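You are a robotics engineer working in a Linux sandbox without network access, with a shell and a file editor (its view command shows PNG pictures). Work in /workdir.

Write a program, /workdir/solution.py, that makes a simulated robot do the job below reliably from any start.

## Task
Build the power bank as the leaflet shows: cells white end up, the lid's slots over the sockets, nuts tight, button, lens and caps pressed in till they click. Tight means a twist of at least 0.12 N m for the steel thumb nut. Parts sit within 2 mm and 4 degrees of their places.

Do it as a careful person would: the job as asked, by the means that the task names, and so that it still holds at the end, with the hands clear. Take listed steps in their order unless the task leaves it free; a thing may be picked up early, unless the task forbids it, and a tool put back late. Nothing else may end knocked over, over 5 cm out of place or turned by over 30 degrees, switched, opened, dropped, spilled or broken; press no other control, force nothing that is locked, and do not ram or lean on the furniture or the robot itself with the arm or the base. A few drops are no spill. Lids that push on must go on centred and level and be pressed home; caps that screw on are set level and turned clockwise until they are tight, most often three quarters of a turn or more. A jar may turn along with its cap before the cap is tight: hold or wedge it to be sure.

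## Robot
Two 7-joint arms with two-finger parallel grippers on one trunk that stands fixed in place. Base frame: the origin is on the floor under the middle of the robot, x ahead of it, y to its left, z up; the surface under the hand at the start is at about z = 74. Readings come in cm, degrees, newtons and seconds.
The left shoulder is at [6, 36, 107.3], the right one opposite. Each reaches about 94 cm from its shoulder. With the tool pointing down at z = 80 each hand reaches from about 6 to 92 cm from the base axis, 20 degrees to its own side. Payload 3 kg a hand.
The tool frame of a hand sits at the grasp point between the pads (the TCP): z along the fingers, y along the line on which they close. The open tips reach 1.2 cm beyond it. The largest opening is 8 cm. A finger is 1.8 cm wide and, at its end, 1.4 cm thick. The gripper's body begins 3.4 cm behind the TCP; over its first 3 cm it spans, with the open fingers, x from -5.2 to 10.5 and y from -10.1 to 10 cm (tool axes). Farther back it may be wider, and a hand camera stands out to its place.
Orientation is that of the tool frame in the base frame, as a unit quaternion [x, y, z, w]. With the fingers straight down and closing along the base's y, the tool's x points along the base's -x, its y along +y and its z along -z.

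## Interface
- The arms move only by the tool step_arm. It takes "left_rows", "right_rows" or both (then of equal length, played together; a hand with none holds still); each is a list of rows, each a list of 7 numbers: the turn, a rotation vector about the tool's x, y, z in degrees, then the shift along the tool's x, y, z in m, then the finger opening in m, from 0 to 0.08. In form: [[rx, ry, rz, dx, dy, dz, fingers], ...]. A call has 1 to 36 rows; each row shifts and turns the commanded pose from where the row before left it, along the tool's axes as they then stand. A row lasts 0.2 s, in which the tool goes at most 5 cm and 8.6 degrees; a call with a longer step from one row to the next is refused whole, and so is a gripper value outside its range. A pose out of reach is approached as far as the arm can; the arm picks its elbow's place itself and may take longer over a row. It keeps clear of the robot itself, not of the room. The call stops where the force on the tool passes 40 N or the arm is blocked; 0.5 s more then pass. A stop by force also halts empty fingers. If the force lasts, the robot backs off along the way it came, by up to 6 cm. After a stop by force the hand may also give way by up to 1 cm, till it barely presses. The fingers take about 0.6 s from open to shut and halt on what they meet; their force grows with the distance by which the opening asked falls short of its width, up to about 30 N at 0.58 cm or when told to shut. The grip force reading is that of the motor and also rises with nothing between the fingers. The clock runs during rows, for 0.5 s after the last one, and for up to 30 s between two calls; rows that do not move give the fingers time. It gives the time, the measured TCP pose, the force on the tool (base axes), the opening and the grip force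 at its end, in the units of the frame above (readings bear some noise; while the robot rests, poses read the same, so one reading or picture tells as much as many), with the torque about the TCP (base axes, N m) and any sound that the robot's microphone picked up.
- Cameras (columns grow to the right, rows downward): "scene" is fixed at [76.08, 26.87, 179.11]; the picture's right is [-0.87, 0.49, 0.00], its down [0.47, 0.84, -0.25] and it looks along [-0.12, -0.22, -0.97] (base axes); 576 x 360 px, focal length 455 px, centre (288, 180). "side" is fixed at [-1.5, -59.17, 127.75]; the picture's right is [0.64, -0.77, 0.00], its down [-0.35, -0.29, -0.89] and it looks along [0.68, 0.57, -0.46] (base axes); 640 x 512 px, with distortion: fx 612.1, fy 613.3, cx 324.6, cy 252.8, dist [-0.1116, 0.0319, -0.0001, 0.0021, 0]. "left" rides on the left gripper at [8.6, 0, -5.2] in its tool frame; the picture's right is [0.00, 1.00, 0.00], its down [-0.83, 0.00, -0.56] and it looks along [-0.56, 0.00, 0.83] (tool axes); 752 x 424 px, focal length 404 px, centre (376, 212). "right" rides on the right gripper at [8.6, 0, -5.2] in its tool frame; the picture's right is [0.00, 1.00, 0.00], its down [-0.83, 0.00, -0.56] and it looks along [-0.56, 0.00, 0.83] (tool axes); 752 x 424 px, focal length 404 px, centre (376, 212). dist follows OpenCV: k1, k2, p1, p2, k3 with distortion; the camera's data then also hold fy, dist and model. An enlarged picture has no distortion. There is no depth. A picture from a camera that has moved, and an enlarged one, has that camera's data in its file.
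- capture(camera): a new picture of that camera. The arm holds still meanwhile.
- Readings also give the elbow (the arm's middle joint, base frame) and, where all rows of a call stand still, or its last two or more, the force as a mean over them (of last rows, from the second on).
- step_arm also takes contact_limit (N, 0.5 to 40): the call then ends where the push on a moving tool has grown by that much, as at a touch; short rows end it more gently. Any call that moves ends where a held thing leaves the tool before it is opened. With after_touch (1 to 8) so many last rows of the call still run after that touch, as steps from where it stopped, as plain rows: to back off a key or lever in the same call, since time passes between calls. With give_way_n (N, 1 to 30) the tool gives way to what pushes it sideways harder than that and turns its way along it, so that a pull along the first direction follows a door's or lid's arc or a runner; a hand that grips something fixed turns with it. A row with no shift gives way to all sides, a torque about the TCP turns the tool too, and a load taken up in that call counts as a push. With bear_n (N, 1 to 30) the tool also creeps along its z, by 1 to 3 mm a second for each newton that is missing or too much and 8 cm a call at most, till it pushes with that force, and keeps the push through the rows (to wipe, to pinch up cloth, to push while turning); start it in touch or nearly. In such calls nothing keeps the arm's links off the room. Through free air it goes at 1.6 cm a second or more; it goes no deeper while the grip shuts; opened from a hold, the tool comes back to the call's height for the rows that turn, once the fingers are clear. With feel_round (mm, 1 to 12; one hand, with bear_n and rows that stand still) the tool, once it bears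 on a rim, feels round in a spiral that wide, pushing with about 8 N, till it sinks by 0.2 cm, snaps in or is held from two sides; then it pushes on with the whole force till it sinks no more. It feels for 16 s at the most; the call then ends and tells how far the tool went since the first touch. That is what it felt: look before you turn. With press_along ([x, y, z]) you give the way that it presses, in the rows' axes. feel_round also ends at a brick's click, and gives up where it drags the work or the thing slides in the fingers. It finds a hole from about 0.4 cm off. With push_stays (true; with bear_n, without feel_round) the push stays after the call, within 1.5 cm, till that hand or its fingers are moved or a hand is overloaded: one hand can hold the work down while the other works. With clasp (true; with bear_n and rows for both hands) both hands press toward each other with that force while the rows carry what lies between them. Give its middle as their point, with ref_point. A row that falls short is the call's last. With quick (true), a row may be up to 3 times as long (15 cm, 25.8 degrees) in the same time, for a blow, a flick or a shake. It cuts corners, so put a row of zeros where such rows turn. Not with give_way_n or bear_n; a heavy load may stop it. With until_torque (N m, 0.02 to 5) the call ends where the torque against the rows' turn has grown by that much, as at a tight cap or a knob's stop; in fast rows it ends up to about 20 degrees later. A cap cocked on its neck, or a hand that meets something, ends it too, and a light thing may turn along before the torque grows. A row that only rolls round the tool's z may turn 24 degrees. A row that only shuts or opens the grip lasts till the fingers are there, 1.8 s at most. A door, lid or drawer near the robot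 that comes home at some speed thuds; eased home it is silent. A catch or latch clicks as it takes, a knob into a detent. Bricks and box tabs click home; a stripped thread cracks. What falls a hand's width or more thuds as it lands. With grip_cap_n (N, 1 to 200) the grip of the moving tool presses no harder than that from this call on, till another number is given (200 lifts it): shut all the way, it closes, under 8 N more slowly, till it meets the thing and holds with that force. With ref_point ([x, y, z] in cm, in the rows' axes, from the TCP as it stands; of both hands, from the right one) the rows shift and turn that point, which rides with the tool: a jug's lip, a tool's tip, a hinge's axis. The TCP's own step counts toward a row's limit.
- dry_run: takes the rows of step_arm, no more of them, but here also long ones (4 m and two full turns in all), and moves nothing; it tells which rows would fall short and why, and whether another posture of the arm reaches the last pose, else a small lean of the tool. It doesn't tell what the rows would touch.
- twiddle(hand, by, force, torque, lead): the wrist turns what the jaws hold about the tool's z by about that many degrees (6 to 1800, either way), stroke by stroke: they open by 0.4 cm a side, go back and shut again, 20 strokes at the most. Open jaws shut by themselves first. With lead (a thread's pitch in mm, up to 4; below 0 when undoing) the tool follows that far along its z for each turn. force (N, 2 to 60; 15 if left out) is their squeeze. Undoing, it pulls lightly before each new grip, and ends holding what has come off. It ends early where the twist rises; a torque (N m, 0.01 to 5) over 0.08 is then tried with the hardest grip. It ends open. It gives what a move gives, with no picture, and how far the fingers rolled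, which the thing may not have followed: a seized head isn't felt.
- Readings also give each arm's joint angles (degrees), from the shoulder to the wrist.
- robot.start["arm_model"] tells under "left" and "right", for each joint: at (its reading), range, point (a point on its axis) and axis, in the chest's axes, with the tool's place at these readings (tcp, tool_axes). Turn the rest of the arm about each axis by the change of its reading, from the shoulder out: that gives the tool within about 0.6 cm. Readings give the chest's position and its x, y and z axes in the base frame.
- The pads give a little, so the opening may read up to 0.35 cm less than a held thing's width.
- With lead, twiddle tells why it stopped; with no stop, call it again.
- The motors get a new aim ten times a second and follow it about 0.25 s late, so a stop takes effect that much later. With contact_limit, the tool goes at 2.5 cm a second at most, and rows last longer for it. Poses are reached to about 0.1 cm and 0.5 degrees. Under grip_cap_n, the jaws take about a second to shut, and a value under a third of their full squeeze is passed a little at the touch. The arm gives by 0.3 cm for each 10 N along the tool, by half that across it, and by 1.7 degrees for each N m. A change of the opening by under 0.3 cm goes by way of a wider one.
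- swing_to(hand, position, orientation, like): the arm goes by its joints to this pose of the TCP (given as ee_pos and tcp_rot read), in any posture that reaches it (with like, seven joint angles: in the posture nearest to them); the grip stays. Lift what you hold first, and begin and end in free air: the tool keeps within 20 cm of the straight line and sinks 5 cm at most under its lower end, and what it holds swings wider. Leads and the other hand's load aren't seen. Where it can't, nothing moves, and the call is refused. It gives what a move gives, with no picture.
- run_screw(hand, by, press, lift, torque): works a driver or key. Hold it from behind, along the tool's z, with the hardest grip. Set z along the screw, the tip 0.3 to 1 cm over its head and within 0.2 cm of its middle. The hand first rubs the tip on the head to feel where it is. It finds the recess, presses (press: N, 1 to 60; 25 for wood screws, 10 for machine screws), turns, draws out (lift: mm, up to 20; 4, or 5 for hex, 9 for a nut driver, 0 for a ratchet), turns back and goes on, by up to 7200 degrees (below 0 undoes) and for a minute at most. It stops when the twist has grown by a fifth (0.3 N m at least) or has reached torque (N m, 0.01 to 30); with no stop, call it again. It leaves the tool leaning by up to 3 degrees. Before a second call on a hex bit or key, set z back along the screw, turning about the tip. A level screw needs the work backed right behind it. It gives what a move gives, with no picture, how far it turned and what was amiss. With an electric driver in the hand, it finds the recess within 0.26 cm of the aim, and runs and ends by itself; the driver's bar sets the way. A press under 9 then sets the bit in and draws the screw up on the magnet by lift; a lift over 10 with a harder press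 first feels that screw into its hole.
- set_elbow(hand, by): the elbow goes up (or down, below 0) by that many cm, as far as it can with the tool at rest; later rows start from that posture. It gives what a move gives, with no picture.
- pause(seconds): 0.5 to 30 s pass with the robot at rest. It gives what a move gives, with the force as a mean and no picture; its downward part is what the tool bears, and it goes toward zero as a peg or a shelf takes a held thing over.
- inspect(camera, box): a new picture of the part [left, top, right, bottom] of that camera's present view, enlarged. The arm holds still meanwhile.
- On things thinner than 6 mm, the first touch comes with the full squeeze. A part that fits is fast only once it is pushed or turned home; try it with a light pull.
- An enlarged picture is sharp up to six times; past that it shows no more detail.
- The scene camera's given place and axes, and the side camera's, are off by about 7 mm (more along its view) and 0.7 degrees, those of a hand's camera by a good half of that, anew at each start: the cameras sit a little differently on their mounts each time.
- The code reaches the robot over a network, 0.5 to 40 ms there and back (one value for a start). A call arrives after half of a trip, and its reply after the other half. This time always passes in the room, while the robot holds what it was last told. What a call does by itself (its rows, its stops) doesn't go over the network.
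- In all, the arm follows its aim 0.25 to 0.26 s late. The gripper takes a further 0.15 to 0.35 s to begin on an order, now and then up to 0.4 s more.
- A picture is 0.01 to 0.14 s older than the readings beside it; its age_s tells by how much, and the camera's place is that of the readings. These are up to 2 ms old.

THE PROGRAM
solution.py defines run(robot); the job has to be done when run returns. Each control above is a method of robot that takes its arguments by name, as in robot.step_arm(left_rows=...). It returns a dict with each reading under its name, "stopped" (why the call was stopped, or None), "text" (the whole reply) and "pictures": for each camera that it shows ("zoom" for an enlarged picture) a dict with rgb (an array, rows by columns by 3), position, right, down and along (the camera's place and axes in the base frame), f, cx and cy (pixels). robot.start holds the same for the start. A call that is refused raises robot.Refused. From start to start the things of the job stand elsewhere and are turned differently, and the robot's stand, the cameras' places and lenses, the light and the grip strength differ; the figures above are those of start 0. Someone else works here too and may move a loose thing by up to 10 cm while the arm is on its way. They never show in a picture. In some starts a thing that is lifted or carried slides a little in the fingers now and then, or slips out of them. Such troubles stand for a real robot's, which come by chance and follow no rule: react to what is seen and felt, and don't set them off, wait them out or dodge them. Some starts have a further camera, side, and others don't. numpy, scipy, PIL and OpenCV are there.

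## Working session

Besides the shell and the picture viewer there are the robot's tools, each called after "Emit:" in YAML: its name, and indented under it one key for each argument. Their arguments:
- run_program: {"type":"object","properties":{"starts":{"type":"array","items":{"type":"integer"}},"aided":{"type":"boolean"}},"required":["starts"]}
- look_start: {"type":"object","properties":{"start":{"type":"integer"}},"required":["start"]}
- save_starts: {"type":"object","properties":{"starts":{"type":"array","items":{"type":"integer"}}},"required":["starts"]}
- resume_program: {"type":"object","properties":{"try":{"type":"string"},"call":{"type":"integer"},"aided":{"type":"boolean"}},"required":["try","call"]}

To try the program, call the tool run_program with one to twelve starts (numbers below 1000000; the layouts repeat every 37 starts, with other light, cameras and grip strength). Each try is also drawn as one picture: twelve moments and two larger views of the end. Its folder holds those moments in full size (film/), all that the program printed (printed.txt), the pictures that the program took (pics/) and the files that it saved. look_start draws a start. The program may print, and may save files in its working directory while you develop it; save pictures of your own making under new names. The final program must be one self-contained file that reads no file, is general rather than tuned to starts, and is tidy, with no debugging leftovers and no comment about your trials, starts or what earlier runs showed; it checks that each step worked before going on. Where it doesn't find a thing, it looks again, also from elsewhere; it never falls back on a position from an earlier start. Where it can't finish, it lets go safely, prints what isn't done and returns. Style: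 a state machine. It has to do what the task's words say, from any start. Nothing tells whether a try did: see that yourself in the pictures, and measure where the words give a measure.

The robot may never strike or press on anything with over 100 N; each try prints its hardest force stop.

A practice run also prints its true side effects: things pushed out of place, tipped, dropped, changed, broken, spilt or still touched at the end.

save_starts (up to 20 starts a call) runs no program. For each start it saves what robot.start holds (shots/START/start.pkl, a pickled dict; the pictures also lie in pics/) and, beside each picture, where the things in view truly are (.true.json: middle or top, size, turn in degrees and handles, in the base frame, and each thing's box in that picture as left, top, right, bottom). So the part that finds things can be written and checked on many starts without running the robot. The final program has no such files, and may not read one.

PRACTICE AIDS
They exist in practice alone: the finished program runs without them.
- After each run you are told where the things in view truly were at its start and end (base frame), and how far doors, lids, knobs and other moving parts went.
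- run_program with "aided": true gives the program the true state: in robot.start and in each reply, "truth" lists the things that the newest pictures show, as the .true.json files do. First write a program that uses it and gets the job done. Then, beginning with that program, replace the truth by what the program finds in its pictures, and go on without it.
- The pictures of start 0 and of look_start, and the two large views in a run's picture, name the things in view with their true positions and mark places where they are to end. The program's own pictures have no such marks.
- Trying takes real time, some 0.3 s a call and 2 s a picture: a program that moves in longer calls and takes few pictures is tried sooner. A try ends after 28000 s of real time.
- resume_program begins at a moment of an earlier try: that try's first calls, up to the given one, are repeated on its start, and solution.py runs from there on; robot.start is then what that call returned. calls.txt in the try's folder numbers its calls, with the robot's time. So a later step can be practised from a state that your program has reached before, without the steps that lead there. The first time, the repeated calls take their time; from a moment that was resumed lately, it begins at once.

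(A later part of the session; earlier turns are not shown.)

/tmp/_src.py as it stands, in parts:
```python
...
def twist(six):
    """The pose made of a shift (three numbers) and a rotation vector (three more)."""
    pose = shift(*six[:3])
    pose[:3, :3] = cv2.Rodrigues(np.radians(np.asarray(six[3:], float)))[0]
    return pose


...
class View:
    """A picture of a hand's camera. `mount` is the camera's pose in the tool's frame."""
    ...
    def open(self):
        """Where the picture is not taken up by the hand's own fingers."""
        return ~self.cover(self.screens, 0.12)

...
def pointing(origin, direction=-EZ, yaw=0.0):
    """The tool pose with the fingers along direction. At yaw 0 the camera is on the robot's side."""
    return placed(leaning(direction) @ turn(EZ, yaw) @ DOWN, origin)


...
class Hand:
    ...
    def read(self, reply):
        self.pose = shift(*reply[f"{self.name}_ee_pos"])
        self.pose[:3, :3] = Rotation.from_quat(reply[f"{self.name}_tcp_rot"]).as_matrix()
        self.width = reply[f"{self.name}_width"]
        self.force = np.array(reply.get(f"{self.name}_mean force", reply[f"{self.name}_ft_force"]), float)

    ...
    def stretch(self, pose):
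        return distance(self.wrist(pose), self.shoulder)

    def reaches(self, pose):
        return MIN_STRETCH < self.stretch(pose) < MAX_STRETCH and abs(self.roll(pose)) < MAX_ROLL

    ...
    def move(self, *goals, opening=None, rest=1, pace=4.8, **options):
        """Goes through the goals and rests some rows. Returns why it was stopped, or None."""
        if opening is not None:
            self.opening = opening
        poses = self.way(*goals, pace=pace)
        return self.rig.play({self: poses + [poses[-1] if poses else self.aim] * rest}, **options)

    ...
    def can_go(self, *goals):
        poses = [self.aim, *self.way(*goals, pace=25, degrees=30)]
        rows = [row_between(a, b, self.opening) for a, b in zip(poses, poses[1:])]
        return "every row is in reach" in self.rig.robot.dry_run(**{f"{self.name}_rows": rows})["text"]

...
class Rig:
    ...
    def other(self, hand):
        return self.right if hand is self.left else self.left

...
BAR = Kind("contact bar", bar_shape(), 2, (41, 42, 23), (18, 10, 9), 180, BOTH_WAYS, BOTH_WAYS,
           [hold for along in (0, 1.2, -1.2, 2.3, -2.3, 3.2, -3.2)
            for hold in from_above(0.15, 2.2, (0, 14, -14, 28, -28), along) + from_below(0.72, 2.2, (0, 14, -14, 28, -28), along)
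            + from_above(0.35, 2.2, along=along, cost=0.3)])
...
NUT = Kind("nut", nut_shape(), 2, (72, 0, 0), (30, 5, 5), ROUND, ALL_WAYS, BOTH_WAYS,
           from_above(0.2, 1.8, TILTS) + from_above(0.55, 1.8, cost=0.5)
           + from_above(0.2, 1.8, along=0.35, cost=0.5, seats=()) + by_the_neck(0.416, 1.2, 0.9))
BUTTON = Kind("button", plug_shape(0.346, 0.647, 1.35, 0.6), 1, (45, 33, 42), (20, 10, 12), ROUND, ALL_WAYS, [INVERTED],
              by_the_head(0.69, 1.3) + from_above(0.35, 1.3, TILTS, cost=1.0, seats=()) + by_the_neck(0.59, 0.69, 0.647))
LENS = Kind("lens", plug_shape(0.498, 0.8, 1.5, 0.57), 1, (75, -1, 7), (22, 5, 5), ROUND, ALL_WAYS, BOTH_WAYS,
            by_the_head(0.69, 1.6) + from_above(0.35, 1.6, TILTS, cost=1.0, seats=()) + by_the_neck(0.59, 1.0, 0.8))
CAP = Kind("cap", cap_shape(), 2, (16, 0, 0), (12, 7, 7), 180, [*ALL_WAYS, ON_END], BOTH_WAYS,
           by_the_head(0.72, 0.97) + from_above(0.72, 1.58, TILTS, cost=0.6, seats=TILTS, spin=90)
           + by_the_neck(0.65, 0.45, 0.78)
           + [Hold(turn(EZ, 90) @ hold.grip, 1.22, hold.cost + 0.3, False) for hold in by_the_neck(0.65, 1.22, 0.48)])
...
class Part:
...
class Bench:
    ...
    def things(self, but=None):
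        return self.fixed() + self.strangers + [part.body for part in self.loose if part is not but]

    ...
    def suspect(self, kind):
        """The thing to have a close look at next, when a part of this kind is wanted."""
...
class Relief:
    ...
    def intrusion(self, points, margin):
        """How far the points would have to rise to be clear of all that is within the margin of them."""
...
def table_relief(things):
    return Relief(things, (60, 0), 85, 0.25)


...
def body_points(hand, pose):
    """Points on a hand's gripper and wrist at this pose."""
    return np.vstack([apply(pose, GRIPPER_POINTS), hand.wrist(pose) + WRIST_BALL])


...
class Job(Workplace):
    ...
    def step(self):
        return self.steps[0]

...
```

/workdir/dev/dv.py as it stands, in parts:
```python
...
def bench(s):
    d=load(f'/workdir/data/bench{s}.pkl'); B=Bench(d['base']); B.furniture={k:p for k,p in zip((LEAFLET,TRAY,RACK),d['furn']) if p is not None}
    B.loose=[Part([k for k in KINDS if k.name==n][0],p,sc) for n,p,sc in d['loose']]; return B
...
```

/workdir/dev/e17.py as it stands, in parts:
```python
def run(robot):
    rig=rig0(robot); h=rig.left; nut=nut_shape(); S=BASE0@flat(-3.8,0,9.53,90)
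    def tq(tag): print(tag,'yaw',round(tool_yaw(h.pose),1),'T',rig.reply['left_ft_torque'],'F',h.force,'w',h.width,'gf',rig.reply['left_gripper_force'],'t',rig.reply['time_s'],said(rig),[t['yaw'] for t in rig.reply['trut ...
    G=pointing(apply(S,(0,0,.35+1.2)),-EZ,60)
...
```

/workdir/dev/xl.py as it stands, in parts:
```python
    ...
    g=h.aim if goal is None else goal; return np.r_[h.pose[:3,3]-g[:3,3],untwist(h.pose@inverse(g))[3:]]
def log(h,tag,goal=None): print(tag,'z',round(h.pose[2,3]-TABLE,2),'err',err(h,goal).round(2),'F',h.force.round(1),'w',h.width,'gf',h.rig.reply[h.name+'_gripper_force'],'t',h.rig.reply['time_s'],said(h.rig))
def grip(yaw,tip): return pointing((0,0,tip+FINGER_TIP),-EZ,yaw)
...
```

```bash
cd /workdir; cat src/k_job.py; cat dev/dv.py dev/tfind.py
```

```text
# ----------------------------------------------------------------------------------------------
# The job, as a state machine: each state is a method that returns the next one
# ----------------------------------------------------------------------------------------------

MAX_SETBACKS, MAX_MOVES = 7, 30         # for one step of the leaflet
TOUCH = 4.0                             # N
TIGHT = 0.2                             # N m
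NUDGES = [(0, 0), (0, 0), (0, 0.09), (0, -0.09), (0.09, 0), (-0.09, 0), (0.12, 0.12), (-0.12, -0.12)]


class Job(Workplace):
    def __init__(self, robot):
        super().__init__(robot)
        self.steps = list(STEPS)
        self.pictures = []
        self.move = None            # the one being made
        self.barred = []
        self.tally = Counter()      # of setbacks, moves and tries in the present step
        self.trouble = None
        self.datum = None           # the pose in which the step's place is given: the base's, or as the lid has settled

    @property
    def step(self):
        return self.steps[0]

    @property
    def place(self):
        return self.datum @ shift(*self.step.place)

    def planner(self):
        return Planner(self.rig, self.bench, self.step, self.place, self.barred)

    def run(self):
        state = self.survey
        while state:
            try:
                state = state()
            except (Setback, self.rig.robot.Refused) as trouble:
                self.trouble = trouble
                self.tally["setbacks"] += 1
                state = self.recover if self.tally["setbacks"] <= MAX_SETBACKS + 3 else self.report

    # Looking

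    def survey(self):
        for hand in self.rig.hands if self.bench else []:
            self.park(hand)
        self.pictures = self.photograph_table()
        return self.take_stock if self.bench else self.calibrate

    def calibrate(self):
        views = [wide for _, wide, _ in self.pictures]
        rough = find_furniture(views, views, BASE, range(-180, 0, 10))
        if rough is None:
            raise Setback("the base is not to be seen")
        bases = [self.calibrate_camera(hand, rough) for hand in self.rig.hands]
        if any(base is None for base in bases) or distance(bases[0][:3, 3], bases[1][:3, 3]) > 0.2:
            raise Setback("the cameras don't agree on the base")
        self.datum = bases[0] @ twist(untwist(inverse(bases[0]) @ bases[1]) / 2)
        self.bench = Bench(self.datum)
        for hand, wide, quarters in self.pictures:
            for view in (wide, *quarters):
                view.set_mount(hand.mount)
        return self.take_stock

    def take_stock(self):
        self.bench.take_stock([wide for _, wide, _ in self.pictures], [v for *_, views in self.pictures for v in views])
        self.pictures = []
        if any(self.bench.missing(kind) for kind in (CELL, SLEEVE, CHARGER)) and self.tally["searches"] < 2:
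            self.tally["searches"] += 1
            return self.survey
        return self.choose

    def choose(self):
        if not self.steps:
            return self.finish
        if self.bench.suspect(self.step.kind):
            return self.examine
        if not any(part.kind is self.step.kind for part in self.bench.loose):
            raise Setback(f"no {self.step.kind.name} is to be seen")
        return self.plan

    def examine(self):
        """Has a close look at something that may be the part wanted."""
        suspect = self.bench.suspect(self.step.kind)
        best = None
        if views := self.close_views(suspect):
            size, screens = suspect.kind.size, self.bench.things(but=suspect)
            for view in views:
                view.balance(self.bench.things())
            fits = [fit_near(views, kind, suspect.middle, 0.7 + 0.1 * size, self.bench.levels(suspect.middle, 0.45 * size + 0.2),
                             screens, 0.05 if kind.small else 0.15, True, suspect.pose) for kind in lookalikes(suspect.kind)]
            best = max(fits, key=lambda part: part.score)
            best.sure = best.score > 0.6 - 0.02 * self.tally["setbacks"] and colour_match(views, best, screens) > 0.3
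        self.bench.replace(suspect, best if best and best.sure else None)
        return self.choose

    # Planning

    def plan(self):
        self.tally["moves"] += 1
        if self.tally["moves"] > MAX_MOVES:
            self.trouble = Setback(f"the {self.step.kind.name} doesn't get to its place")
            return self.give_up
        route = self.planner().route([self.held] if self.held else [p for p in self.bench.loose if p.kind is self.step.kind])
        if route is None:
            self.trouble = Setback(f"there is no way to get the {self.step.kind.name} to its place")
            if self.held:
                return self.let_go
            raise self.trouble
        move = self.move = route[0]
        for hand, goals in self.goals_of(move):
            if not hand.can_go(*self.way_to(hand, goals[0]), *goals[1:]):
                self.barred.append((hand, goals[1]))
                return self.plan
        return getattr(self, move.name)

    def goals_of(self, move):
        """The poses that each hand has to reach in a move."""
        if move.name == "hand_over":
            return [(self.held.hand, [move.part.pose @ self.held.hold.grip] * 2),
                    (move.hand, [move.tool @ shift(0, 0, -11), move.tool])]
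        return [(move.hand, [hover_over(move.tool), raised(move.tool, move.rise)])]

    # Getting hold of a part

    def hover(self):
        """Goes over the move's part and has a last look at it. Returns the tool pose to go down to."""
        move = self.move
        hand, part = move.hand, move.part
        self.park(self.rig.other(hand))
        self.travel(hand, hover_over(move.tool), opening=max(move.opening, 3.0))
        seen = fit_part([hand.zoom(part.skin, 0.8)], part.kind, part.pose, 0.25, self.bench.things(but=part))
        if seen.score < 0.42:
            self.bench.loose.remove(part)
            raise Setback(f"the {part.kind.name} is not where it was seen")
        if part.kind.symmetry == ROUND and abs(part.pose[2, 2]) > 0.99:
            seen.pose = placed(part.pose, seen.pose[:3, 3])
        tool, part.pose = seen.pose @ inverse(part.pose) @ move.tool, seen.pose
        hand.opening = move.opening
        hand.settle(hover_over(tool), within=0.12)
        return tool

    def pick(self):
        move = self.move
        hand, part, hold = move.hand, move.part, move.result.hold
        tool = self.hover()
        touched = hand.move(raised(tool, 0.5), pace=0.5, rest=0, contact_limit=TOUCH)
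        touched = touched or hand.settle(tool, pace=0.2, within=0.07, contact_limit=TOUCH)
        self.bench.loose.remove(part)
        if touched and hand.pose[2, 3] > tool[2, 3] + 0.25:
            raise Setback(f"the {hand.name} hand met something on its way down to the {part.kind.name}")
        self.take(hand, part, hold)
        if stopped := hand.move(raised(hand.aim, 1.5), pace=0.5, rest=0) or hand.move(hover_over(tool), pace=2, rest=2):
            raise Setback(f"the {part.kind.name} didn't come along: {stopped}")
        self.look_in_hand()
        return self.plan

    def take(self, hand, part, hold):
        """Shuts the fingers on a part and takes note of the hold."""
        opening = hand.opening
        hand.grip(part.kind.force)
        if not max(hold.width - 0.3, 0.05) < hand.width < hold.width + 0.25:
            hand.move(opening=opening, rest=3)
            raise Setback(f"the {hand.name} hand didn't get hold of the {part.kind.name}")
        grip = inverse(part.pose) @ hand.pose
        meant = min((t @ hold.grip for t in part.kind.turns), key=lambda meant: turn_between(meant, grip))
        off = untwist(inverse(meant) @ grip)
        self.held = Held(hand, part.kind, Hold(meant @ twist(off * [1, 0, 1, 0, 1, 0]), hold.width, hold.cost, hold.seats))

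    def hand_over(self):
        move = self.move
        giver, taker, width = self.held.hand, move.hand, self.held.hold.width
        self.park(taker)
        self.travel(giver, move.part.pose @ self.held.hold.grip)
        self.travel(taker, move.tool @ shift(0, 0, -11), opening=max(move.opening, 3.0))
        taker.move(move.tool @ shift(0, 0, -4), pace=2, rest=2)
        self.look_in_hand(taker)
        part = self.held.part
        tool = part.pose @ inverse(move.part.pose) @ move.tool
        if distance(tool[:3, 3], move.tool[:3, 3]) > 1.5 or turn_between(tool, move.tool) > 12:
            taker.move(move.tool @ shift(0, 0, -11))
            return self.plan
        taker.opening = move.opening
        taker.settle(tool @ shift(0, 0, -2.5), pace=1, within=0.15)
        touched = taker.settle(tool, pace=0.25, contact_limit=TOUCH - 1)
        try:
            if touched and apply(inverse(tool), taker.pose[:3, 3])[2] < -0.25:
                raise Setback(f"the hands met before the {part.kind.name} was between the fingers")
            self.take(taker, part, move.result.hold)
        except Setback:
            taker.move(move.tool @ shift(0, 0, -11), pace=2)
            raise
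        giver.move(opening=width + 1.2, rest=3)
        giver.move(giver.aim @ shift(0, 0, -1.5), pace=0.5, rest=0)
        giver.move(giver.aim @ shift(0, 0, -9), rest=0)
        self.park(giver)
        self.look_in_hand()
        return self.plan

    def put_down(self):
        move, held = self.move, self.held
        hand = move.hand
        self.park(self.rig.other(hand))
        self.travel(hand, raised(move.tool, 9))
        self.look_in_hand()
        tool = move.part.pose @ held.hold.grip
        hand.move(raised(tool, 0.6), pace=0.5, rest=0, contact_limit=TOUCH) or hand.move(
            raised(tool, move.rise - 0.25), pace=0.1, contact_limit=TOUCH - 1.5)
        if hand.pose[2, 3] > tool[2, 3] + 0.6:
            self.bench.strangers.append((Shape().block(0, 0, 0, 8, 8, 8), shift(*move.part.middle[:2], TABLE)))
            raise Setback(f"the place for putting the {held.kind.name} down is not free")
        self.bench.loose.append(Part(held.kind, shift(*(hand.pose - tool)[:2, 3]) @ move.part.pose, 1.0, sure=True))
        self.release(move.opening)
        return self.choose

    def release(self, opening, rise=4.0):
        hand, self.held = self.held.hand, None
        hand.move(opening=opening, rest=3)
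        hand.move(raised(hand.aim, 1.0), pace=0.5, rest=0)
        hand.move(raised(hand.aim, rise - 1.0), pace=1.5, rest=2)

    def drag(self):
        move = self.move
        hand, part = move.hand, move.part
        tool = self.hover()
        hand.move(raised(tool, 1.5), pace=0.5, rest=0, contact_limit=TOUCH) or hand.move(
            raised(tool, -0.8), pace=0.15, contact_limit=TOUCH - 1)
        self.bench.loose.remove(part)
        if hand.pose[2, 3] > tool[2, 3] + 0.6:
            raise Setback(f"the {hand.name} hand met something on its way down to the {part.kind.name}")
        slide = (move.result.middle - part.middle) * [1, 1, 0]
        hand.move(shift(*slide) @ hand.aim, pace=0.4, bear_n=6, press_along=list(map(float, -hand.aim[2, :3])))
        hand.move(raised(hand.aim, 5), pace=1.5)
        move.result.score = 1.0
        self.bench.loose.append(move.result)
        return self.choose

    # Putting a part in its place

    def seat(self):
        """Carries the part over its place and lowers it in."""
        step, held = self.step, self.held
        hand, target = held.hand, self.move.part
        clear = max(self.planner().site(None).fine.intrusion(target.skin, 0.5), step.entry, self.move.rise) + 0.8
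        self.park(self.rig.other(hand))
        above = raised(target.pose @ held.hold.grip, clear)
        if distance(above[:2, 3], hand.aim[:2, 3]) > 1 or turn_between(above, hand.aim) > 10:
            self.travel(hand, raised(above, 0.5))
        else:
            hand.move(raised(hand.aim, max(0.0, above[2, 3] - hand.aim[2, 3])), pace=1, rest=2)
        self.look_in_hand()
        move = self.planner().seat(hand, held.hold, target)
        if move is None:
            return self.plan
        nudge = NUDGES[self.tally["entries"] % len(NUDGES)]
        tool = shift(*self.datum[:3, :2] @ nudge) @ move.tool
        foot = apply(inverse(held.hold.grip), (0, 0, 0))
        near = max(step.entry, move.rise) + 0.25
        touched = None
        if clear > near + 1:
            hand.settle(raised(tool, clear), foot, within=0.08, pace=1)
        touched = hand.settle(raised(tool, near), foot, pace=0.5, contact_limit=TOUCH)
        if not touched:
            touched = hand.move(raised(tool, move.rise or -0.25), pace=0.15 if near - move.rise < 3 else 0.3, contact_limit=TOUCH)
        height = hand.pose[2, 3] - tool[2, 3]
        if hand.width < 0.4 * held.hold.width:
            raise Setback(f"the {held.kind.name} has left the {hand.name} hand")
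        if touched and height > max(move.rise + 0.12, step.stand):
            self.tally["entries"] += 1
            hand.move(raised(hand.aim, clear - height), pace=0.5, rest=2)
            return self.plan
        self.move = move
        if held.kind is NUT:
            return self.tighten
        self.release(move.opening)
        return self.press if held.kind.small else self.check

    def in_place(self, views, target):
        """The part as the views show it about its place, free in height; None if it is not there."""
        screens = self.bench.fixed()
        pose = fit_pose(views, target.kind.shape, target.pose, [0.06, 0.06, 0.25, 1.5, 1.5, 1.5], 0.25, screens,
                        about=placed(self.datum, target.pose[:3, 3]))
        seen = Part(target.kind, pose, support(views, target.kind.shape, pose, screens, 0.04))
        return seen if seen.score > 0.35 else None

    def tighten(self):
        hand, target = self.move.hand, self.move.part
        self.held = None
        for stroke in range(8):
            reply = self.rig.call("twiddle", hand=hand.name, by=1500 if stroke else 700, force=30, torque=TIGHT, lead=0.8)
            hand.aim, hand.opening = hand.pose, hand.width
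            if "rose to the torque" in reply["text"]:
                break
            nut = self.in_place([hand.zoom(target.skin, 1.0)], Part(NUT, raised(target.pose, max(0.0, 0.4 - 0.3 * stroke))))
            if nut is None:
                break
            hand.settle(pointing((*target.pose[:2, 3], nut.pose[2, 3] + 0.4 + FINGER_TIP), -EZ, tool_yaw(hand.aim)),
                        pace=0.2, contact_limit=TOUCH)
        self.tally["fast"] = "rose to the torque" in reply["text"]
        hand.move(raised(hand.aim, 4), pace=1, rest=2)
        return self.check

    def press(self):
        """Presses a plug home with the shut fingertips."""
        hand, target = self.move.hand, self.move.part
        top = target.skin[:, 2].max()
        tools = [pointing((*target.pose[:2, 3], top + FINGER_TIP), -EZ, yaw_of(self.datum) + yaw) for yaw in (0, 180)]
        tool = min(tools, key=lambda tool: abs(hand.roll(tool)))
        tool = leaned_out(hand, tool) if hand.stretch(tool) > MAX_STRETCH - 1 else tool
        hand.move(raised(tool, 3.5), rest=0)
        hand.grip(20)
        hand.settle(raised(tool, 0.9), pace=1, within=0.1)
        heard = False
        for force in (6, 14):
            hand.move(raised(tool, -0.8), pace=0.08, contact_limit=force)
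            heard |= "heard" in self.rig.reply["text"]
            if heard:
                break
        self.tally["fast"] = heard
        hand.move(raised(tool, 4), pace=1.5, rest=2, opening=4.0)
        return self.check

    def check(self):
        """Looks whether the part just put in is in its place."""
        hand, target = self.move.hand, self.move.part

        def rightly_placed(seen):
            off = untwist(inverse(target.pose) @ seen.pose) if seen else None
            return seen and np.abs(off[:3]).max() < 0.17 and np.abs(off[3:5]).max() < 3

        seen = self.in_place([hand.zoom(target.skin, 0.8)], target)
        if not rightly_placed(seen):
            seen = self.in_place(self.close_views(target), target)
        if not rightly_placed(seen):
            self.trouble = Setback(f"the {target.kind.name} is not in its place")
            return self.give_up
        self.bench.built.append(seen if target.kind is LID else target)
        self.steps.pop(0)
        self.tally.clear()
        self.barred.clear()
        return self.find_lid if target.kind is NUT and self.step.kind is not NUT else self.choose

    def find_lid(self):
        """Measures where the nuts have fixed the lid, whose holes the plugs go by."""
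        lid = next(part for part in self.bench.built if part.kind is LID)
        views = self.close_views(lid)
        screens = [part.body for part in self.bench.built if part.kind is NUT]
        pose = fit_pose(views, LID.shape, lid.pose, [0.1, 0.1, 0.1, 0.1, 0.1, 1], 0.15, screens)
        if support(views, LID.shape, pose, screens) < 0.5:
            raise Setback("the lid is not to be made out")
        lid.pose, self.datum = pose, pose @ shift(0, 0, -LID_SEAT)
        return self.choose

    # Setbacks, and the end

    def recover(self):
        if self.held and self.held.hand.width < 0.4 * self.held.hold.width:
            self.held = None
        for hand in self.rig.hands:
            if hand.aim[2, 3] < CLEAR_HEIGHT + 2:
                hand.move(raised(hand.aim, CLEAR_HEIGHT + 2 - hand.aim[2, 3]), pace=2)
        if self.tally["setbacks"] > MAX_SETBACKS:
            return self.give_up
        return self.plan if self.held else self.survey

    def let_go(self):
        """Sets the held part down as it hangs, on a bare patch of the table."""
        hand = self.held.hand
        spot, _ = self.planner().free_site
        self.park(self.rig.other(hand))
        upright = pointing((*spot, TABLE + 18), -EZ, hand.heading(spot) - 45 * hand.side)
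        self.travel(hand, upright)
        hand.move(placed(upright, (*spot, TABLE + FINGER_TIP - 0.2)), pace=0.4, contact_limit=TOUCH - 1)
        self.release(min(hand.width + 1.4, MAX_OPENING), 10)
        raise self.trouble

    def give_up(self):
        self.tally["setbacks"] = max(self.tally["setbacks"], MAX_SETBACKS)
        return self.let_go if self.held else self.finish

    def finish(self):
        for hand in self.rig.hands:
            self.park(hand)
        return self.report

    def report(self):
        if self.steps:
            left = Counter(step.kind.name for step in self.steps)
            print(f"Stopped because {self.trouble}. Not put in: {', '.join(f'{n} x {name}' for name, n in left.items())}.")
        else:
            print("The power bank is built.")


def run(robot):
    Job(robot).run()
import glob,pickle,sys,os,time,json
_src=''.join(open(f).read() for f in sorted(glob.glob('/workdir/src/*.py')))
open('/tmp/_src.py','w').write(_src)
exec(compile(_src,'/tmp/_src.py','exec'))
np.set_printoptions(precision=3,suppress=True,linewidth=160)
def load(f): return pickle.load(open(f,'rb'))
def toolof(r,h):
    T=shift(*r[h+'_ee_pos']); T[:3,:3]=Rotation.from_quat(r[h+'_tcp_rot']).as_matrix(); return T
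NOM=twist([8.645,0,-5.24,-26.82,-26.82,87.1])
def oldview(f,m=None):
    p=load(f); g=frame(p['position'],p['along'],p['right'])
    return View(p,g@inverse(NOM),NOM if m is None else NOM@twist(m))
def overlay(view,items,scale=1,gain=1.0,own=True):
    im=np.clip(255*(view.rgb[:,:,::-1]/255.)**(1/gain),0,255).astype(np.uint8)
    im=cv2.resize(im,None,fx=scale,fy=scale,interpolation=cv2.INTER_CUBIC)
    for k,(shape,pose) in enumerate(items):
        others=[it for j,it in enumerate(items) if j!=k] if own else []
        pts,n=view.visible_edges(shape,pose,others)
        for p in view.project(apply(pose,pts)):
            q=((p+0.5)*scale-0.5)*16
            cv2.circle(im,(int(q[0]),int(q[1])),14,[(0,255,255),(255,0,255),(255,255,0)][k%3],-1,cv2.LINE_AA,4)
    return im
def grid(ims,cols,out='/workdir/v/a.png',rot=False,scale=1):
    ims=list(ims)
    if rot: ims=[i[::-1,::-1] for i in ims]
    h=max(i.shape[0] for i in ims); w=max(i.shape[1] for i in ims)
    ims=[np.pad(i,((0,h-i.shape[0]),(0,w-i.shape[1]),(0,0))) for i in ims]
    while len(ims)%cols: ims.append(np.zeros_like(ims[0]))
    im=np.vstack([np.hstack(ims[i:i+cols]) for i in range(0,len(ims),cols)])
    if scale!=1: im=cv2.resize(im,None,fx=scale,fy=scale,interpolation=cv2.INTER_AREA)
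    cv2.imwrite(out,im)
def label(im,t,org=(4,14)):
    im=np.ascontiguousarray(im); cv2.putText(im,str(t),org,0,0.5,(0,0,0),3); cv2.putText(im,str(t),org,0,0.5,(0,255,255),1); return im
def dimfit(groups,p0,reaches,fixed=(),sig=0.15):
    """groups: list of (views, build(p)->(shape,pose), screens). Fits the numbers in p on edges."""
    names=[k for k in p0 if k not in fixed]; p=dict(p0)
    for reach in reaches:
        ms=[];cols=[]
        for views,build,screens in groups:
            shape,pose=build(p)
            alt=[build({**p,k:p[k]+1e-4}) for k in names]
            for v in views:
                eye=apply(inverse(pose),v.eye); P,T=shape.edges(eye)
                keep=shape.visible(P,T,eye); keep[keep]=v.shows(apply(pose,P[keep]),screens=screens)
                pts,n=v.visible_edges(shape,pose,screens); m=match_edges(v,shape,pose,reach,screens)
                base=(v.project(apply(pose,P[keep]))*n).sum(1); J=[]
                for s,po in alt:
                    Q,_=s.edges(apply(inverse(po),v.eye))
                    J.append(((v.project(apply(po,Q[keep]))*n).sum(1)-base)/1e-4 if len(Q)==len(P) else 0*base)
                ms.append(m); cols.append(np.array(J).T.reshape(len(base),len(names)))
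        sp=np.array([2. if k.rstrip('0123456789') in('x','y','z','yaw','tx','ty') else sig for k in names])
        st=robust_step(ms,cols,np.zeros(len(names)),sp,reach)
        for k,d in zip(names,st): p[k]+=float(d)
    print('median px',[round(float(np.median(np.abs(m.misses[m.weights>.5]))),2) for m in ms if (m.weights>.5).any()][:16]); print({k:round(v,3) for k,v in p.items() if k in names})
    return p
def got(f):
    def fat(o):
        if isinstance(o,dict) and o.get('view')==1:
            v=View(dict(o,rgb=cv2.imdecode(np.frombuffer(o['png'],np.uint8),1)),o['tool'],o['mount'],[(finger_solids(o['width']),o['tool'])]); v.width=o['width']; return v
        if isinstance(o,dict): return {k:fat(v) for k,v in o.items()}
        if isinstance(o,list): return [fat(v) for v in o]
        return o
    return fat(load(f))
def bgr(v,gain=1.0): return overlay(v,[],gain=gain)

def scene(s):
    """survey views with calibrated mounts"""
    f=[f for f in sorted(glob.glob(f'/workdir/runs/*_start{s}/out.pkl')) if os.path.getsize(f)>5e6][-1]; o=got(f)
    cal='/032_' in f and load('/workdir/data/cal.pkl').get(s) or {**{h:c['mount'] for h,c in o['cal'].items()},'base':o['cal']['right']['base']}
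    for q in o['survey']:
        for v in [q['full'],*q['tiles']]: v.set_mount(cal[q['hand']])
    o['base']=cal['base']; o['fulls']=[q['full'] for q in o['survey']]; o['tiles']=[t for q in o['survey'] for t in q['tiles']]
    return o
def ortho(views,z=74.,res=8,xr=(28,104),yr=(-66,56)):
    xs=np.arange(xr[1],xr[0],-1/res); ys=np.arange(yr[1],yr[0],-1/res)
    P=np.stack([*np.meshgrid(xs,ys,indexing='ij'),np.full((len(xs),len(ys)),z)],-1)
    best=np.full(P.shape[:2],1e9); im=np.zeros(P.shape[:2]+(3,),np.uint8)
    for v in views:
        px=v.project(P).astype(np.float32); ok=cv2.remap(v.open.astype(np.uint8),px[...,0],px[...,1],cv2.INTER_NEAREST)>0
        d=np.where(ok,np.linalg.norm(P-v.eye,axis=2),1e9); m=d<best; best[m]=d[m]
        im[m]=cv2.remap(v.rgb[:,:,::-1],px[...,0],px[...,1],cv2.INTER_LINEAR)[m]
    return im
def tri(*pairs):
    A=np.zeros((3,3));b=np.zeros(3)
    for v,px in pairs:
        d=unit(v.rays(px)); M=np.eye(3)-np.outer(d,d); A+=M; b+=M@v.eye
    return np.linalg.solve(A,b)
def bench(s):
    d=load(f'/workdir/data/bench{s}.pkl'); B=Bench(d['base']); B.furniture={k:p for k,p in zip((LEAFLET,TRAY,RACK),d['furn']) if p is not None}
    B.loose=[Part([k for k in KINDS if k.name==n][0],p,sc) for n,p,sc in d['loose']]; return B
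def crop(v,pt,half,px=120,items=(),gain=1.3):
    c=v.project(pt); r=half*v.scale(pt); k=px/(2*r)
    M=np.array([[k,0,px/2-k*c[0]],[0,k,px/2-k*c[1]]]); im=cv2.warpAffine(bgr(v,gain),M,(px,px),flags=cv2.INTER_CUBIC)
    for sh,po in items:
        for q in v.project(apply(po,v.visible_edges(sh,po)[0]))@M[:,:2].T+M[:,2]: cv2.circle(im,(int(q[0]*16),int(q[1]*16)),10,(0,255,255),-1,cv2.LINE_AA,4)
    return im
def oblique(vs,pt):
    c=[v for v in vs if v.shows(pt,margin=25)[0]]
    return sorted(c,key=lambda v:-distance(v.eye[:2],pt[:2]))

def mode(p):
    u=p.pose[2,:3]; k=np.abs(u).argmax(); return ('+-'[int(u[k]<0)]+'xyz'[k])+('' if abs(u[k])>.997 else f'~{math.degrees(math.acos(abs(u[k]))):.0f}')
KIND={k.name:k for k in KINDS}
exec(open('/workdir/dev/dv.py').read())
_ad=Bench.adopt
def ad(self,c):
    c=list(c); _ad(self,c); self.rej=getattr(self,'rej',[])+[p for p in c if p not in self.loose and all(distance(p.middle[:2],q.middle[:2])>1.2 or q.kind is not p.kind for q in self.loose)]
Bench.adopt=ad
def mode(p):
    u=p.pose[2,:3]; k=np.abs(u).argmax(); return ('+-'[int(u[k]<0)]+'xyz'[k])+('' if abs(u[k])>.997 else f'~{math.degrees(math.acos(abs(u[k]))):.0f}')
for s in map(int,sys.argv[1:]):
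    o=scene(s); t=time.time(); B=Bench(o['base']); B.take_stock(o['fulls'],o['tiles'])
    errs=[min([distance(th['centre'][:2],p.middle[:2]) for p in B.loose if p.kind.name in th['name']]+[99]) for th in o['truth']]
    import resource; print(s,'t',round(time.time()-t),'MB',resource.getrusage(0).ru_maxrss//1000,'maxerr',[(th['name'],th['centre'],round(e,1)) for th,e in zip(o['truth'],errs) if e>.3],'missing',[k.name for k in KINDS if B.missing(k)])
    print('    min big',min((round(float(p.score),2),p.kind.name) for p in B.loose if not p.kind.small),' '.join(f'{p.kind.name}{mode(p)}:{p.score:.2f}' for p in B.loose if p.kind.small or mode(p)!='+z'))
    print('    rej',' '.join(f'{p.kind.name}@{p.middle[0]:.0f},{p.middle[1]:.0f}:{p.score:.2f}' for p in sorted(B.rej,key=lambda p:-p.score)[:5]))
    msg=[]
    for c in (o.get('close',[]) if 'cal' in o and 'mount' in o['cal']['left'] else []):
        k=KIND[c['kind']]; m=apply(c['pose'],k.middle); p=min([p for p in B.loose if p.kind in lookalikes(k)],key=lambda p:distance(p.middle,m))
        if k is CHARGER or distance(p.middle,m)>1: continue
        f=max([fit_near(c['views'],q,p.middle,.7,B.levels(m,.45*k.size+.2),B.things(but=p),.05 if k.small else .15,True,p.pose) for q in lookalikes(k)],key=lambda f:f.score); f.sure=True
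        B.replace(p,f if f.score>.58 else None); msg.append(f'{f.kind.name[:4]}{mode(f)}:{f.score:.2f}')
    print('    close',*msg)
    pickle.dump(dict(base=B.base,furn=[B.furniture.get(k) for k in(LEAFLET,TRAY,RACK)],loose=[(p.kind.name,p.pose,p.score) for p in B.loose]),open(f'/workdir/data/bench{s}.pkl','wb'))
```

```bash
cd /workdir; df -h . | tail -1; du -sh runs; free -m; ls runs/036_start191 runs/036_start191/pics | head -40; head -30 runs/036_start191/calls.txt; cat runs/036_start191/pics/*.json | head -c 600; export OMP_NUM_THREADS=1; (python3 dev/tplan.py 185 186 187 188 189 190 191 192 193 194 195 196 197 198 199 200 202 205 207 > /tmp/tplan.txt 2>&1 &)
```

```text
/dev/vda        252G  2.7G   79G   4% /
1.1G	runs
               total        used        free      shared  buff/cache   available
Mem:            3987         349        3396          13         465        3638
Swap:              0           0           0
runs/036_start191:
calls.txt
film
film.png
out.pkl
pics
printed.txt
solution.py

runs/036_start191/pics:
000_left.json
000_left.png
000_right.json
000_right.png
000_scene.json
000_scene.png
000_side.json
000_side.png
1 2.0 s step_arm
2 3.7 s step_arm
3 4.8 s step_arm
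4 5.9 s step_arm
5 7.0 s step_arm
6 8.2 s step_arm
7 9.3 s step_arm
8 10.4 s step_arm
9 11.5 s step_arm
10 12.6 s step_arm
11 13.8 s step_arm
12 14.9 s step_arm
13 16.0 s step_arm
14 17.1 s step_arm
15 18.2 s step_arm
16 19.4 s step_arm
17 20.5 s step_arm
18 21.6 s step_arm
19 22.7 s step_arm
20 23.9 s step_arm
21 25.0 s step_arm
22 26.1 s step_arm
23 27.2 s step_arm
24 28.3 s step_arm
25 29.5 s step_arm
26 30.6 s step_arm
27 31.7 s step_arm
28 32.8 s step_arm
29 33.9 s step_arm
30 35.1 s step_arm
{"position": [40.47, 28.31, 107.67], "right": [0.0015, 1.0, 0.0009], "down": [0.8268, -0.0018, 0.5625], "along": [0.5625, -0.0001, -0.8268], "f": 403.7, "cx": 376.0, "cy": 212.0, "age_s": 0.019}{"position": [43.15, -12.57, 110.8], "right": [0.0015, 1.0, 0.0008], "down": [0.8271, -0.0017, 0.5621], "along": [0.5621, -0.0001, -0.8271], "f": 403.7, "cx": 376.0, "cy": 212.0, "age_s": 0.016}{"position": [73.11, 4.75, 186.79], "right": [0.1223, 0.9925, 0.0], "down": [0.99, -0.1219, -0.0715], "along": [-0.0709, 0.0087, -0.9974], "f": 494.5, "cx": 288.0, "cy": 180.0, "age_s": 0.094}{"position": [8.2, -
```

```bash
cd /workdir; ls runs/033_start199/pics | tail -12; grep -n -E "capture|inspect" runs/033_start199/calls.txt | tail -3; tail -2 runs/033_start199/calls.txt; ls -la runs/033_start199; ls runs/033_start199/pics | wc -l; for r in runs/02[2-7]*; do echo $r $(tail -1 $r/calls.txt); done
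```

```text
096_zoom.json
096_zoom.png
099_zoom.json
099_zoom.png
101_zoom.json
101_zoom.png
104_zoom.json
104_zoom.png
106_zoom.json
106_zoom.png
108_zoom.json
108_zoom.png
89:89 155.0 s inspect
91:91 158.5 s inspect
93:93 162.3 s inspect
92 162.2 s step_arm
93 162.3 s inspect
total 17312
drwxr-xr-x  4 agent agent     4096 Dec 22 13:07 .
drwxr-xr-x 70 agent agent     4096 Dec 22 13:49 ..
-rw-r--r--  1 agent agent     1708 Jan  1  1970 calls.txt
drwxr-xr-x  2 agent agent     4096 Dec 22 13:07 film
-rw-r--r--  1 agent agent  1566567 Jan  1  1970 film.png
-rw-r--r--  1 agent agent 16068256 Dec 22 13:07 out.pkl
drwxr-xr-x  2 agent agent     4096 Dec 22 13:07 pics
-rw-r--r--  1 agent agent       43 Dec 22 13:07 printed.txt
-rw-r--r--  1 agent agent    63799 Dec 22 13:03 solution.py
128
runs/022_start0 11 25.1 s capture
runs/023_start0 213 331.2 s step_arm
runs/024_start0 233 365.9 s step_arm
runs/025_start0 274 447.4 s inspect
runs/026_start0 279 638.5 s inspect
runs/027_start0 289 612.1 s twiddle
```

```bash
cd /workdir; cat > dev/mock.py <<'EOF'
exec(open('/workdir/dev/dv.py').read())
class Mock:
    class Refused(Exception): pass
    def __init__(s):
        s.P={'left':pointing((42,40,108)),'right':pointing((42,-40,108))}; s.W={'left':8.,'right':8.}; s.t=0; s.calls=0; s.pics=0; s.job=None; s.worst=[]
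        s.start=s.reply(); s.start['pictures']={h:s.pic() for h in s.P}
    def pic(s): return dict(f=403.7,cx=376,cy=212,rgb=np.zeros((424,752,3),np.uint8))
    def reply(s,stopped=None,text=''):
        r=dict(stopped=stopped,text=text,time_s=s.t)
        for h,p in s.P.items(): r.update({h+'_ee_pos':p[:3,3].tolist(),h+'_tcp_rot':Rotation.from_matrix(p[:3,:3]).as_quat().tolist(),h+'_width':s.W[h],h+'_ft_force':[0,0,0],h+'_ft_torque':[0,0,0],h+'_gripper_force':0})
        return r
    def step_arm(s,**k):
        s.calls+=1; n=0; J=s.job; text=''
        for h in s.P:
            rows=k.get(h+'_rows',[]); hand=getattr(J.rig,h); assert len(rows)<=36
            rel=table_relief([t for t in J.bench.things(but=J.move.part if J.move else None)]) if rows else None
            tt=0
            for r in rows:
                d=np.linalg.norm(r[3:6])*100; a=np.linalg.norm(r[:3]); assert d<=5 and a<=8.6,(d,a)
                s.P[h]=s.P[h]@twist([*(np.array(r[3:6])*100),*r[:3]]); tt+=max(.2,d/2.5 if 'contact_limit' in k else 0)
                i=rel.intrusion(body_points(hand,s.P[h]),0)
                if i>0: s.worst.append((J.now,'body',round(float(i),2)))
                if not hand.reaches(s.P[h]) and hand.stretch(s.P[h])>71.8: s.worst.append((J.now,'reach',round(hand.stretch(s.P[h]),1)))
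                o=J.rig.other(hand); dd=np.linalg.norm(body_points(hand,s.P[h])[::9,None]-body_points(o,s.P[o.name])[::9],axis=2).min()
                if dd<2: s.worst.append((J.now,'hands',round(float(dd),1)))
            if rows:
                w=rows[-1][6]*100
                if w>0: s.W[h]=w
                elif J.now in('pick','hand_over') and hand is J.move.hand: s.W[h]=J.move.result.hold.width-.05
                elif not(J.held and J.held.hand is hand): s.W[h]=0.
                n=max(n,tt)
        s.t+=n+.5
        if J.now=='press' and k.get('contact_limit',0)>=3: return s.reply(None,'heard: snap')
        return s.reply()
    def twiddle(s,**k): s.calls+=1; s.t+=k['by']/15; s.tw=getattr(s,'tw',0)+1; s.W[k['hand']]=2.6; return s.reply(None,'rose to the torque' if s.tw%3==0 else '')
    def dry_run(s,**k): s.calls+=1; return dict(text='every row is in reach')
    def capture(s,camera): s.pics+=1; return dict(pictures={camera:s.pic()})
    def inspect(s,camera,box): s.pics+=1; return dict(pictures={'zoom':s.pic()})
    def pause(s,seconds): s.t+=seconds; return s.reply()
fit_pose=lambda views,shape,pose,*a,**k: pose
support=lambda *a,**k:.9
edge_hits=lambda *a,**k: np.full(50,.9)
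colour_match=lambda *a,**k:1.
def fit_near(views,kind,point,radius,levels,screens,step,thorough,hunch=None): return Part(kind,hunch,.9 if kind is M.job.bench.suspect(M.job.step.kind).kind else .5,10)
View.balance=lambda *a:None
def go(s,verbose):
    global M
    M=Mock(); J=M.job=Job(M); J.bench=bench(s); J.datum=J.bench.base
    for p in J.bench.loose: p.sure=p.kind not in(BAR,NUT,BUTTON,LENS,CAP)
    state=J.choose; T=time.process_time(); spent=Counter()
    while state:
        J.now=state.__name__; t=M.t; c=M.calls; p=M.pics; kn=J.step.kind.name if J.steps else ''
        try: nxt=state()
        except Setback as e: print('  SETBACK',kn,e); J.steps.pop(0); J.held=None; nxt=J.choose
        spent[J.now]+=M.t-t
        if verbose and M.calls>c: print(f'{kn:14s}{J.now:10s} {M.t-t:5.1f}s calls {M.calls-c} pics {M.pics-p}')
        state=nxt
    print(s,f't {M.t:.0f} calls {M.calls} pics {M.pics} cpu {time.process_time()-T:.0f}',{k:round(v) for k,v in spent.items() if v},Counter((a,b) for a,b,c in M.worst),max([c for a,b,c in M.worst if b=='body']+[0]),flush=True)
for s in sys.argv[1:]: go(abs(int(s)),int(s)<0)
EOF
export OMP_NUM_THREADS=1; timeout 500 python3 dev/mock.py -185; cat /tmp/tplan.txt
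```

```text
cell          plan         0.0s calls 1 pics 0
cell          pick        10.7s calls 7 pics 2
cell          plan         0.0s calls 1 pics 0
cell          seat        12.2s calls 6 pics 1
cell          plan         0.0s calls 1 pics 0
cell          pick        10.3s calls 7 pics 2
cell          plan         0.0s calls 1 pics 0
cell          seat        12.4s calls 6 pics 1
cell          plan         0.0s calls 1 pics 0
cell          pick        10.9s calls 7 pics 2
cell          plan         0.0s calls 1 pics 0
cell          seat        15.5s calls 7 pics 1
cell          plan         0.0s calls 1 pics 0
cell          pick        10.7s calls 7 pics 2
cell          plan         0.0s calls 1 pics 0
cell          seat        14.5s calls 7 pics 1
cell          plan         0.0s calls 1 pics 0
cell          pick         9.7s calls 7 pics 2
cell          plan         0.0s calls 1 pics 0
cell          seat        12.2s calls 6 pics 1
cell          plan         0.0s calls 1 pics 0
cell          pick        10.7s calls 7 pics 2
cell          plan         0.0s calls 1 pics 0
cell          seat        11.8s calls 6 pics 1
cell          plan         0.0s calls 1 pics 0
cell          pick        15.2s calls 8 pics 2
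cell          plan         0.0s calls 1 pics 0
cell          seat        12.3s calls 7 pics 1
cell          plan         0.0s calls 1 pics 0
cell          pick         9.7s calls 7 pics 2
cell          plan         0.0s calls 1 pics 0
cell          seat        12.3s calls 7 pics 1
charging boardplan         0.0s calls 1 pics 0
charging boardpick         9.7s calls 7 pics 2
charging boardplan         0.0s calls 1 pics 0
charging boardseat        11.3s calls 7 pics 1
contact bar   examine      8.0s calls 2 pics 2
contact bar   examine      9.8s calls 2 pics 2
contact bar   plan         0.0s calls 1 pics 0
contact bar   pick        12.1s calls 7 pics 2
contact bar   plan         0.0s calls 1 pics 0
contact bar   seat        12.7s calls 7 pics 1
contact bar   plan         0.0s calls 1 pics 0
contact bar   drag        18.4s calls 6 pics 1
contact bar   examine      9.8s calls 2 pics 2
contact bar   plan         0.0s calls 1 pics 0
contact bar   pick        14.5s calls 7 pics 2
contact bar   plan         0.0s calls 1 pics 0
contact bar   seat        11.7s calls 7 pics 1
socket board  plan         0.0s calls 1 pics 0
socket board  pick        11.3s calls 7 pics 2
socket board  plan         0.0s calls 1 pics 0
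socket board  seat        10.8s calls 6 pics 1
sleeve        plan         0.0s calls 1 pics 0
sleeve        pick        14.6s calls 8 pics 2
sleeve        plan         0.0s calls 1 pics 0
sleeve        seat        14.0s calls 6 pics 1
lid           plan         0.0s calls 1 pics 0
lid           pick        16.4s calls 8 pics 2
lid           plan         0.0s calls 1 pics 0
lid           seat        11.8s calls 6 pics 1
nut           examine     10.3s calls 3 pics 2
nut           examine      9.1s calls 3 pics 2
nut           plan         0.0s calls 1 pics 0
nut           pick        18.8s calls 8 pics 2
nut           plan         0.0s calls 1 pics 0
nut           seat         8.5s calls 3 pics 1
nut           tighten    251.6s calls 6 pics 2
nut           plan         0.0s calls 1 pics 0
nut           pick        11.9s calls 7 pics 2
nut           plan         0.0s calls 1 pics 0
nut           seat         6.9s calls 3 pics 1
nut           tighten    251.6s calls 6 pics 2
button        find_lid    13.9s calls 3 pics 2
button        examine      6.4s calls 2 pics 2
button        plan         0.0s calls 1 pics 0
button        pick        11.9s calls 7 pics 2
button        plan         0.0s calls 2 pics 0
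button        hand_over   21.6s calls 10 pics 3
button        plan         0.0s calls 1 pics 0
button        seat        13.0s calls 6 pics 1
button        press        9.9s calls 5 pics 0
lens          examine     13.9s calls 3 pics 2
lens          plan         0.0s calls 1 pics 0
lens          pick        13.1s calls 7 pics 2
lens          plan         0.0s calls 2 pics 0
lens          hand_over   23.4s calls 10 pics 3
lens          plan         0.0s calls 1 pics 0
lens          seat        13.6s calls 6 pics 1
lens          press        9.7s calls 5 pics 0
cap           examine     10.3s calls 3 pics 2
cap           examine      8.0s calls 2 pics 2
cap           plan         0.0s calls 1 pics 0
cap           pick        13.5s calls 7 pics 2
cap           plan         0.0s calls 1 pics 0
cap           seat         9.4s calls 6 pics 1
cap           press        9.7s calls 5 pics 0
cap           plan         0.0s calls 1 pics 0
cap           pick        12.5s calls 7 pics 2
cap           plan         0.0s calls 1 pics 0
cap           seat        10.6s calls 6 pics 1
cap           press        9.7s calls 5 pics 0
              finish       3.7s calls 1 pics 0
The power bank is built.
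185 t 1194 calls 394 pics 111 cpu 15 {'pick': 248, 'seat': 237, 'examine': 86, 'drag': 18, 'tighten': 503, 'find_lid': 14, 'hand_over': 45, 'press': 39, 'finish': 4} Counter() 0
185 cont+z:dragR>pickR>seatR^0.61=18.4 5s
186 **cap NONE [('+z', [78.2, -5.0, 74.6])] 5s
187 cell+z:pickLt11>put_Lt7>pickR>seatR^1.25=9.1 cont+z:dragR>pickR>seatR^0.32=17.0 **contact bar NONE [('+z', [94.3, -37.8, 74.4])] nut+z:pickR>put_R>pickR>seatR=3.9 **cap NONE [('+z', [64.0, -18.1, 74.6])] 6s
188 **button NONE [('-z', [62.3, -11.4, 74.7])] 4s
189 cont+z:pickLt28>put_Lt28>pickR>seatR^0.61=8.9 5s
190 cell+z:pickL>put_L>pickR>seatR=4.2 cell+z:pickL>put_L>pickR>seatR=3.5 cell+z:pickLt6>put_L>pickR>seatR^1.25=8.9 cell+z:pickLt22>put_Lt15>pickR>seatR^1.25=10.5 cont+z:pickRt14>put_Rt14>pickR>seatR^0.61=8.9 slee+z:pickLt5>put_L>pickR>seatR=6.5 butt-z:pickLt22>handRt90>seatRt15=7.9 cap+z:pickRt28>put_Rt28>pickR>seatR=9.6 5s
191 **contact bar NONE [('+z~8', [71.4, -4.0, 74.6])] 4s
192 cont+z:dragRt20>pickR>seatR^0.61=20.7 slee+y:pickLt50>put_Lt40>pickL>seatL=11.1 **nut NONE [('+z', [78.4, -4.6, 74.7])] 5s
193 **lens NONE [('-z', [71.2, -13.0, 74.8])] **cap NONE [('-z', [65.4, -13.8, 74.6])] 5s
194 nut+z:pickRt15>put_Rt15>pickR>seatR=4.8 **nut NONE [('+y~34', [95.7, 57.5, 74.9])] 5s
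```

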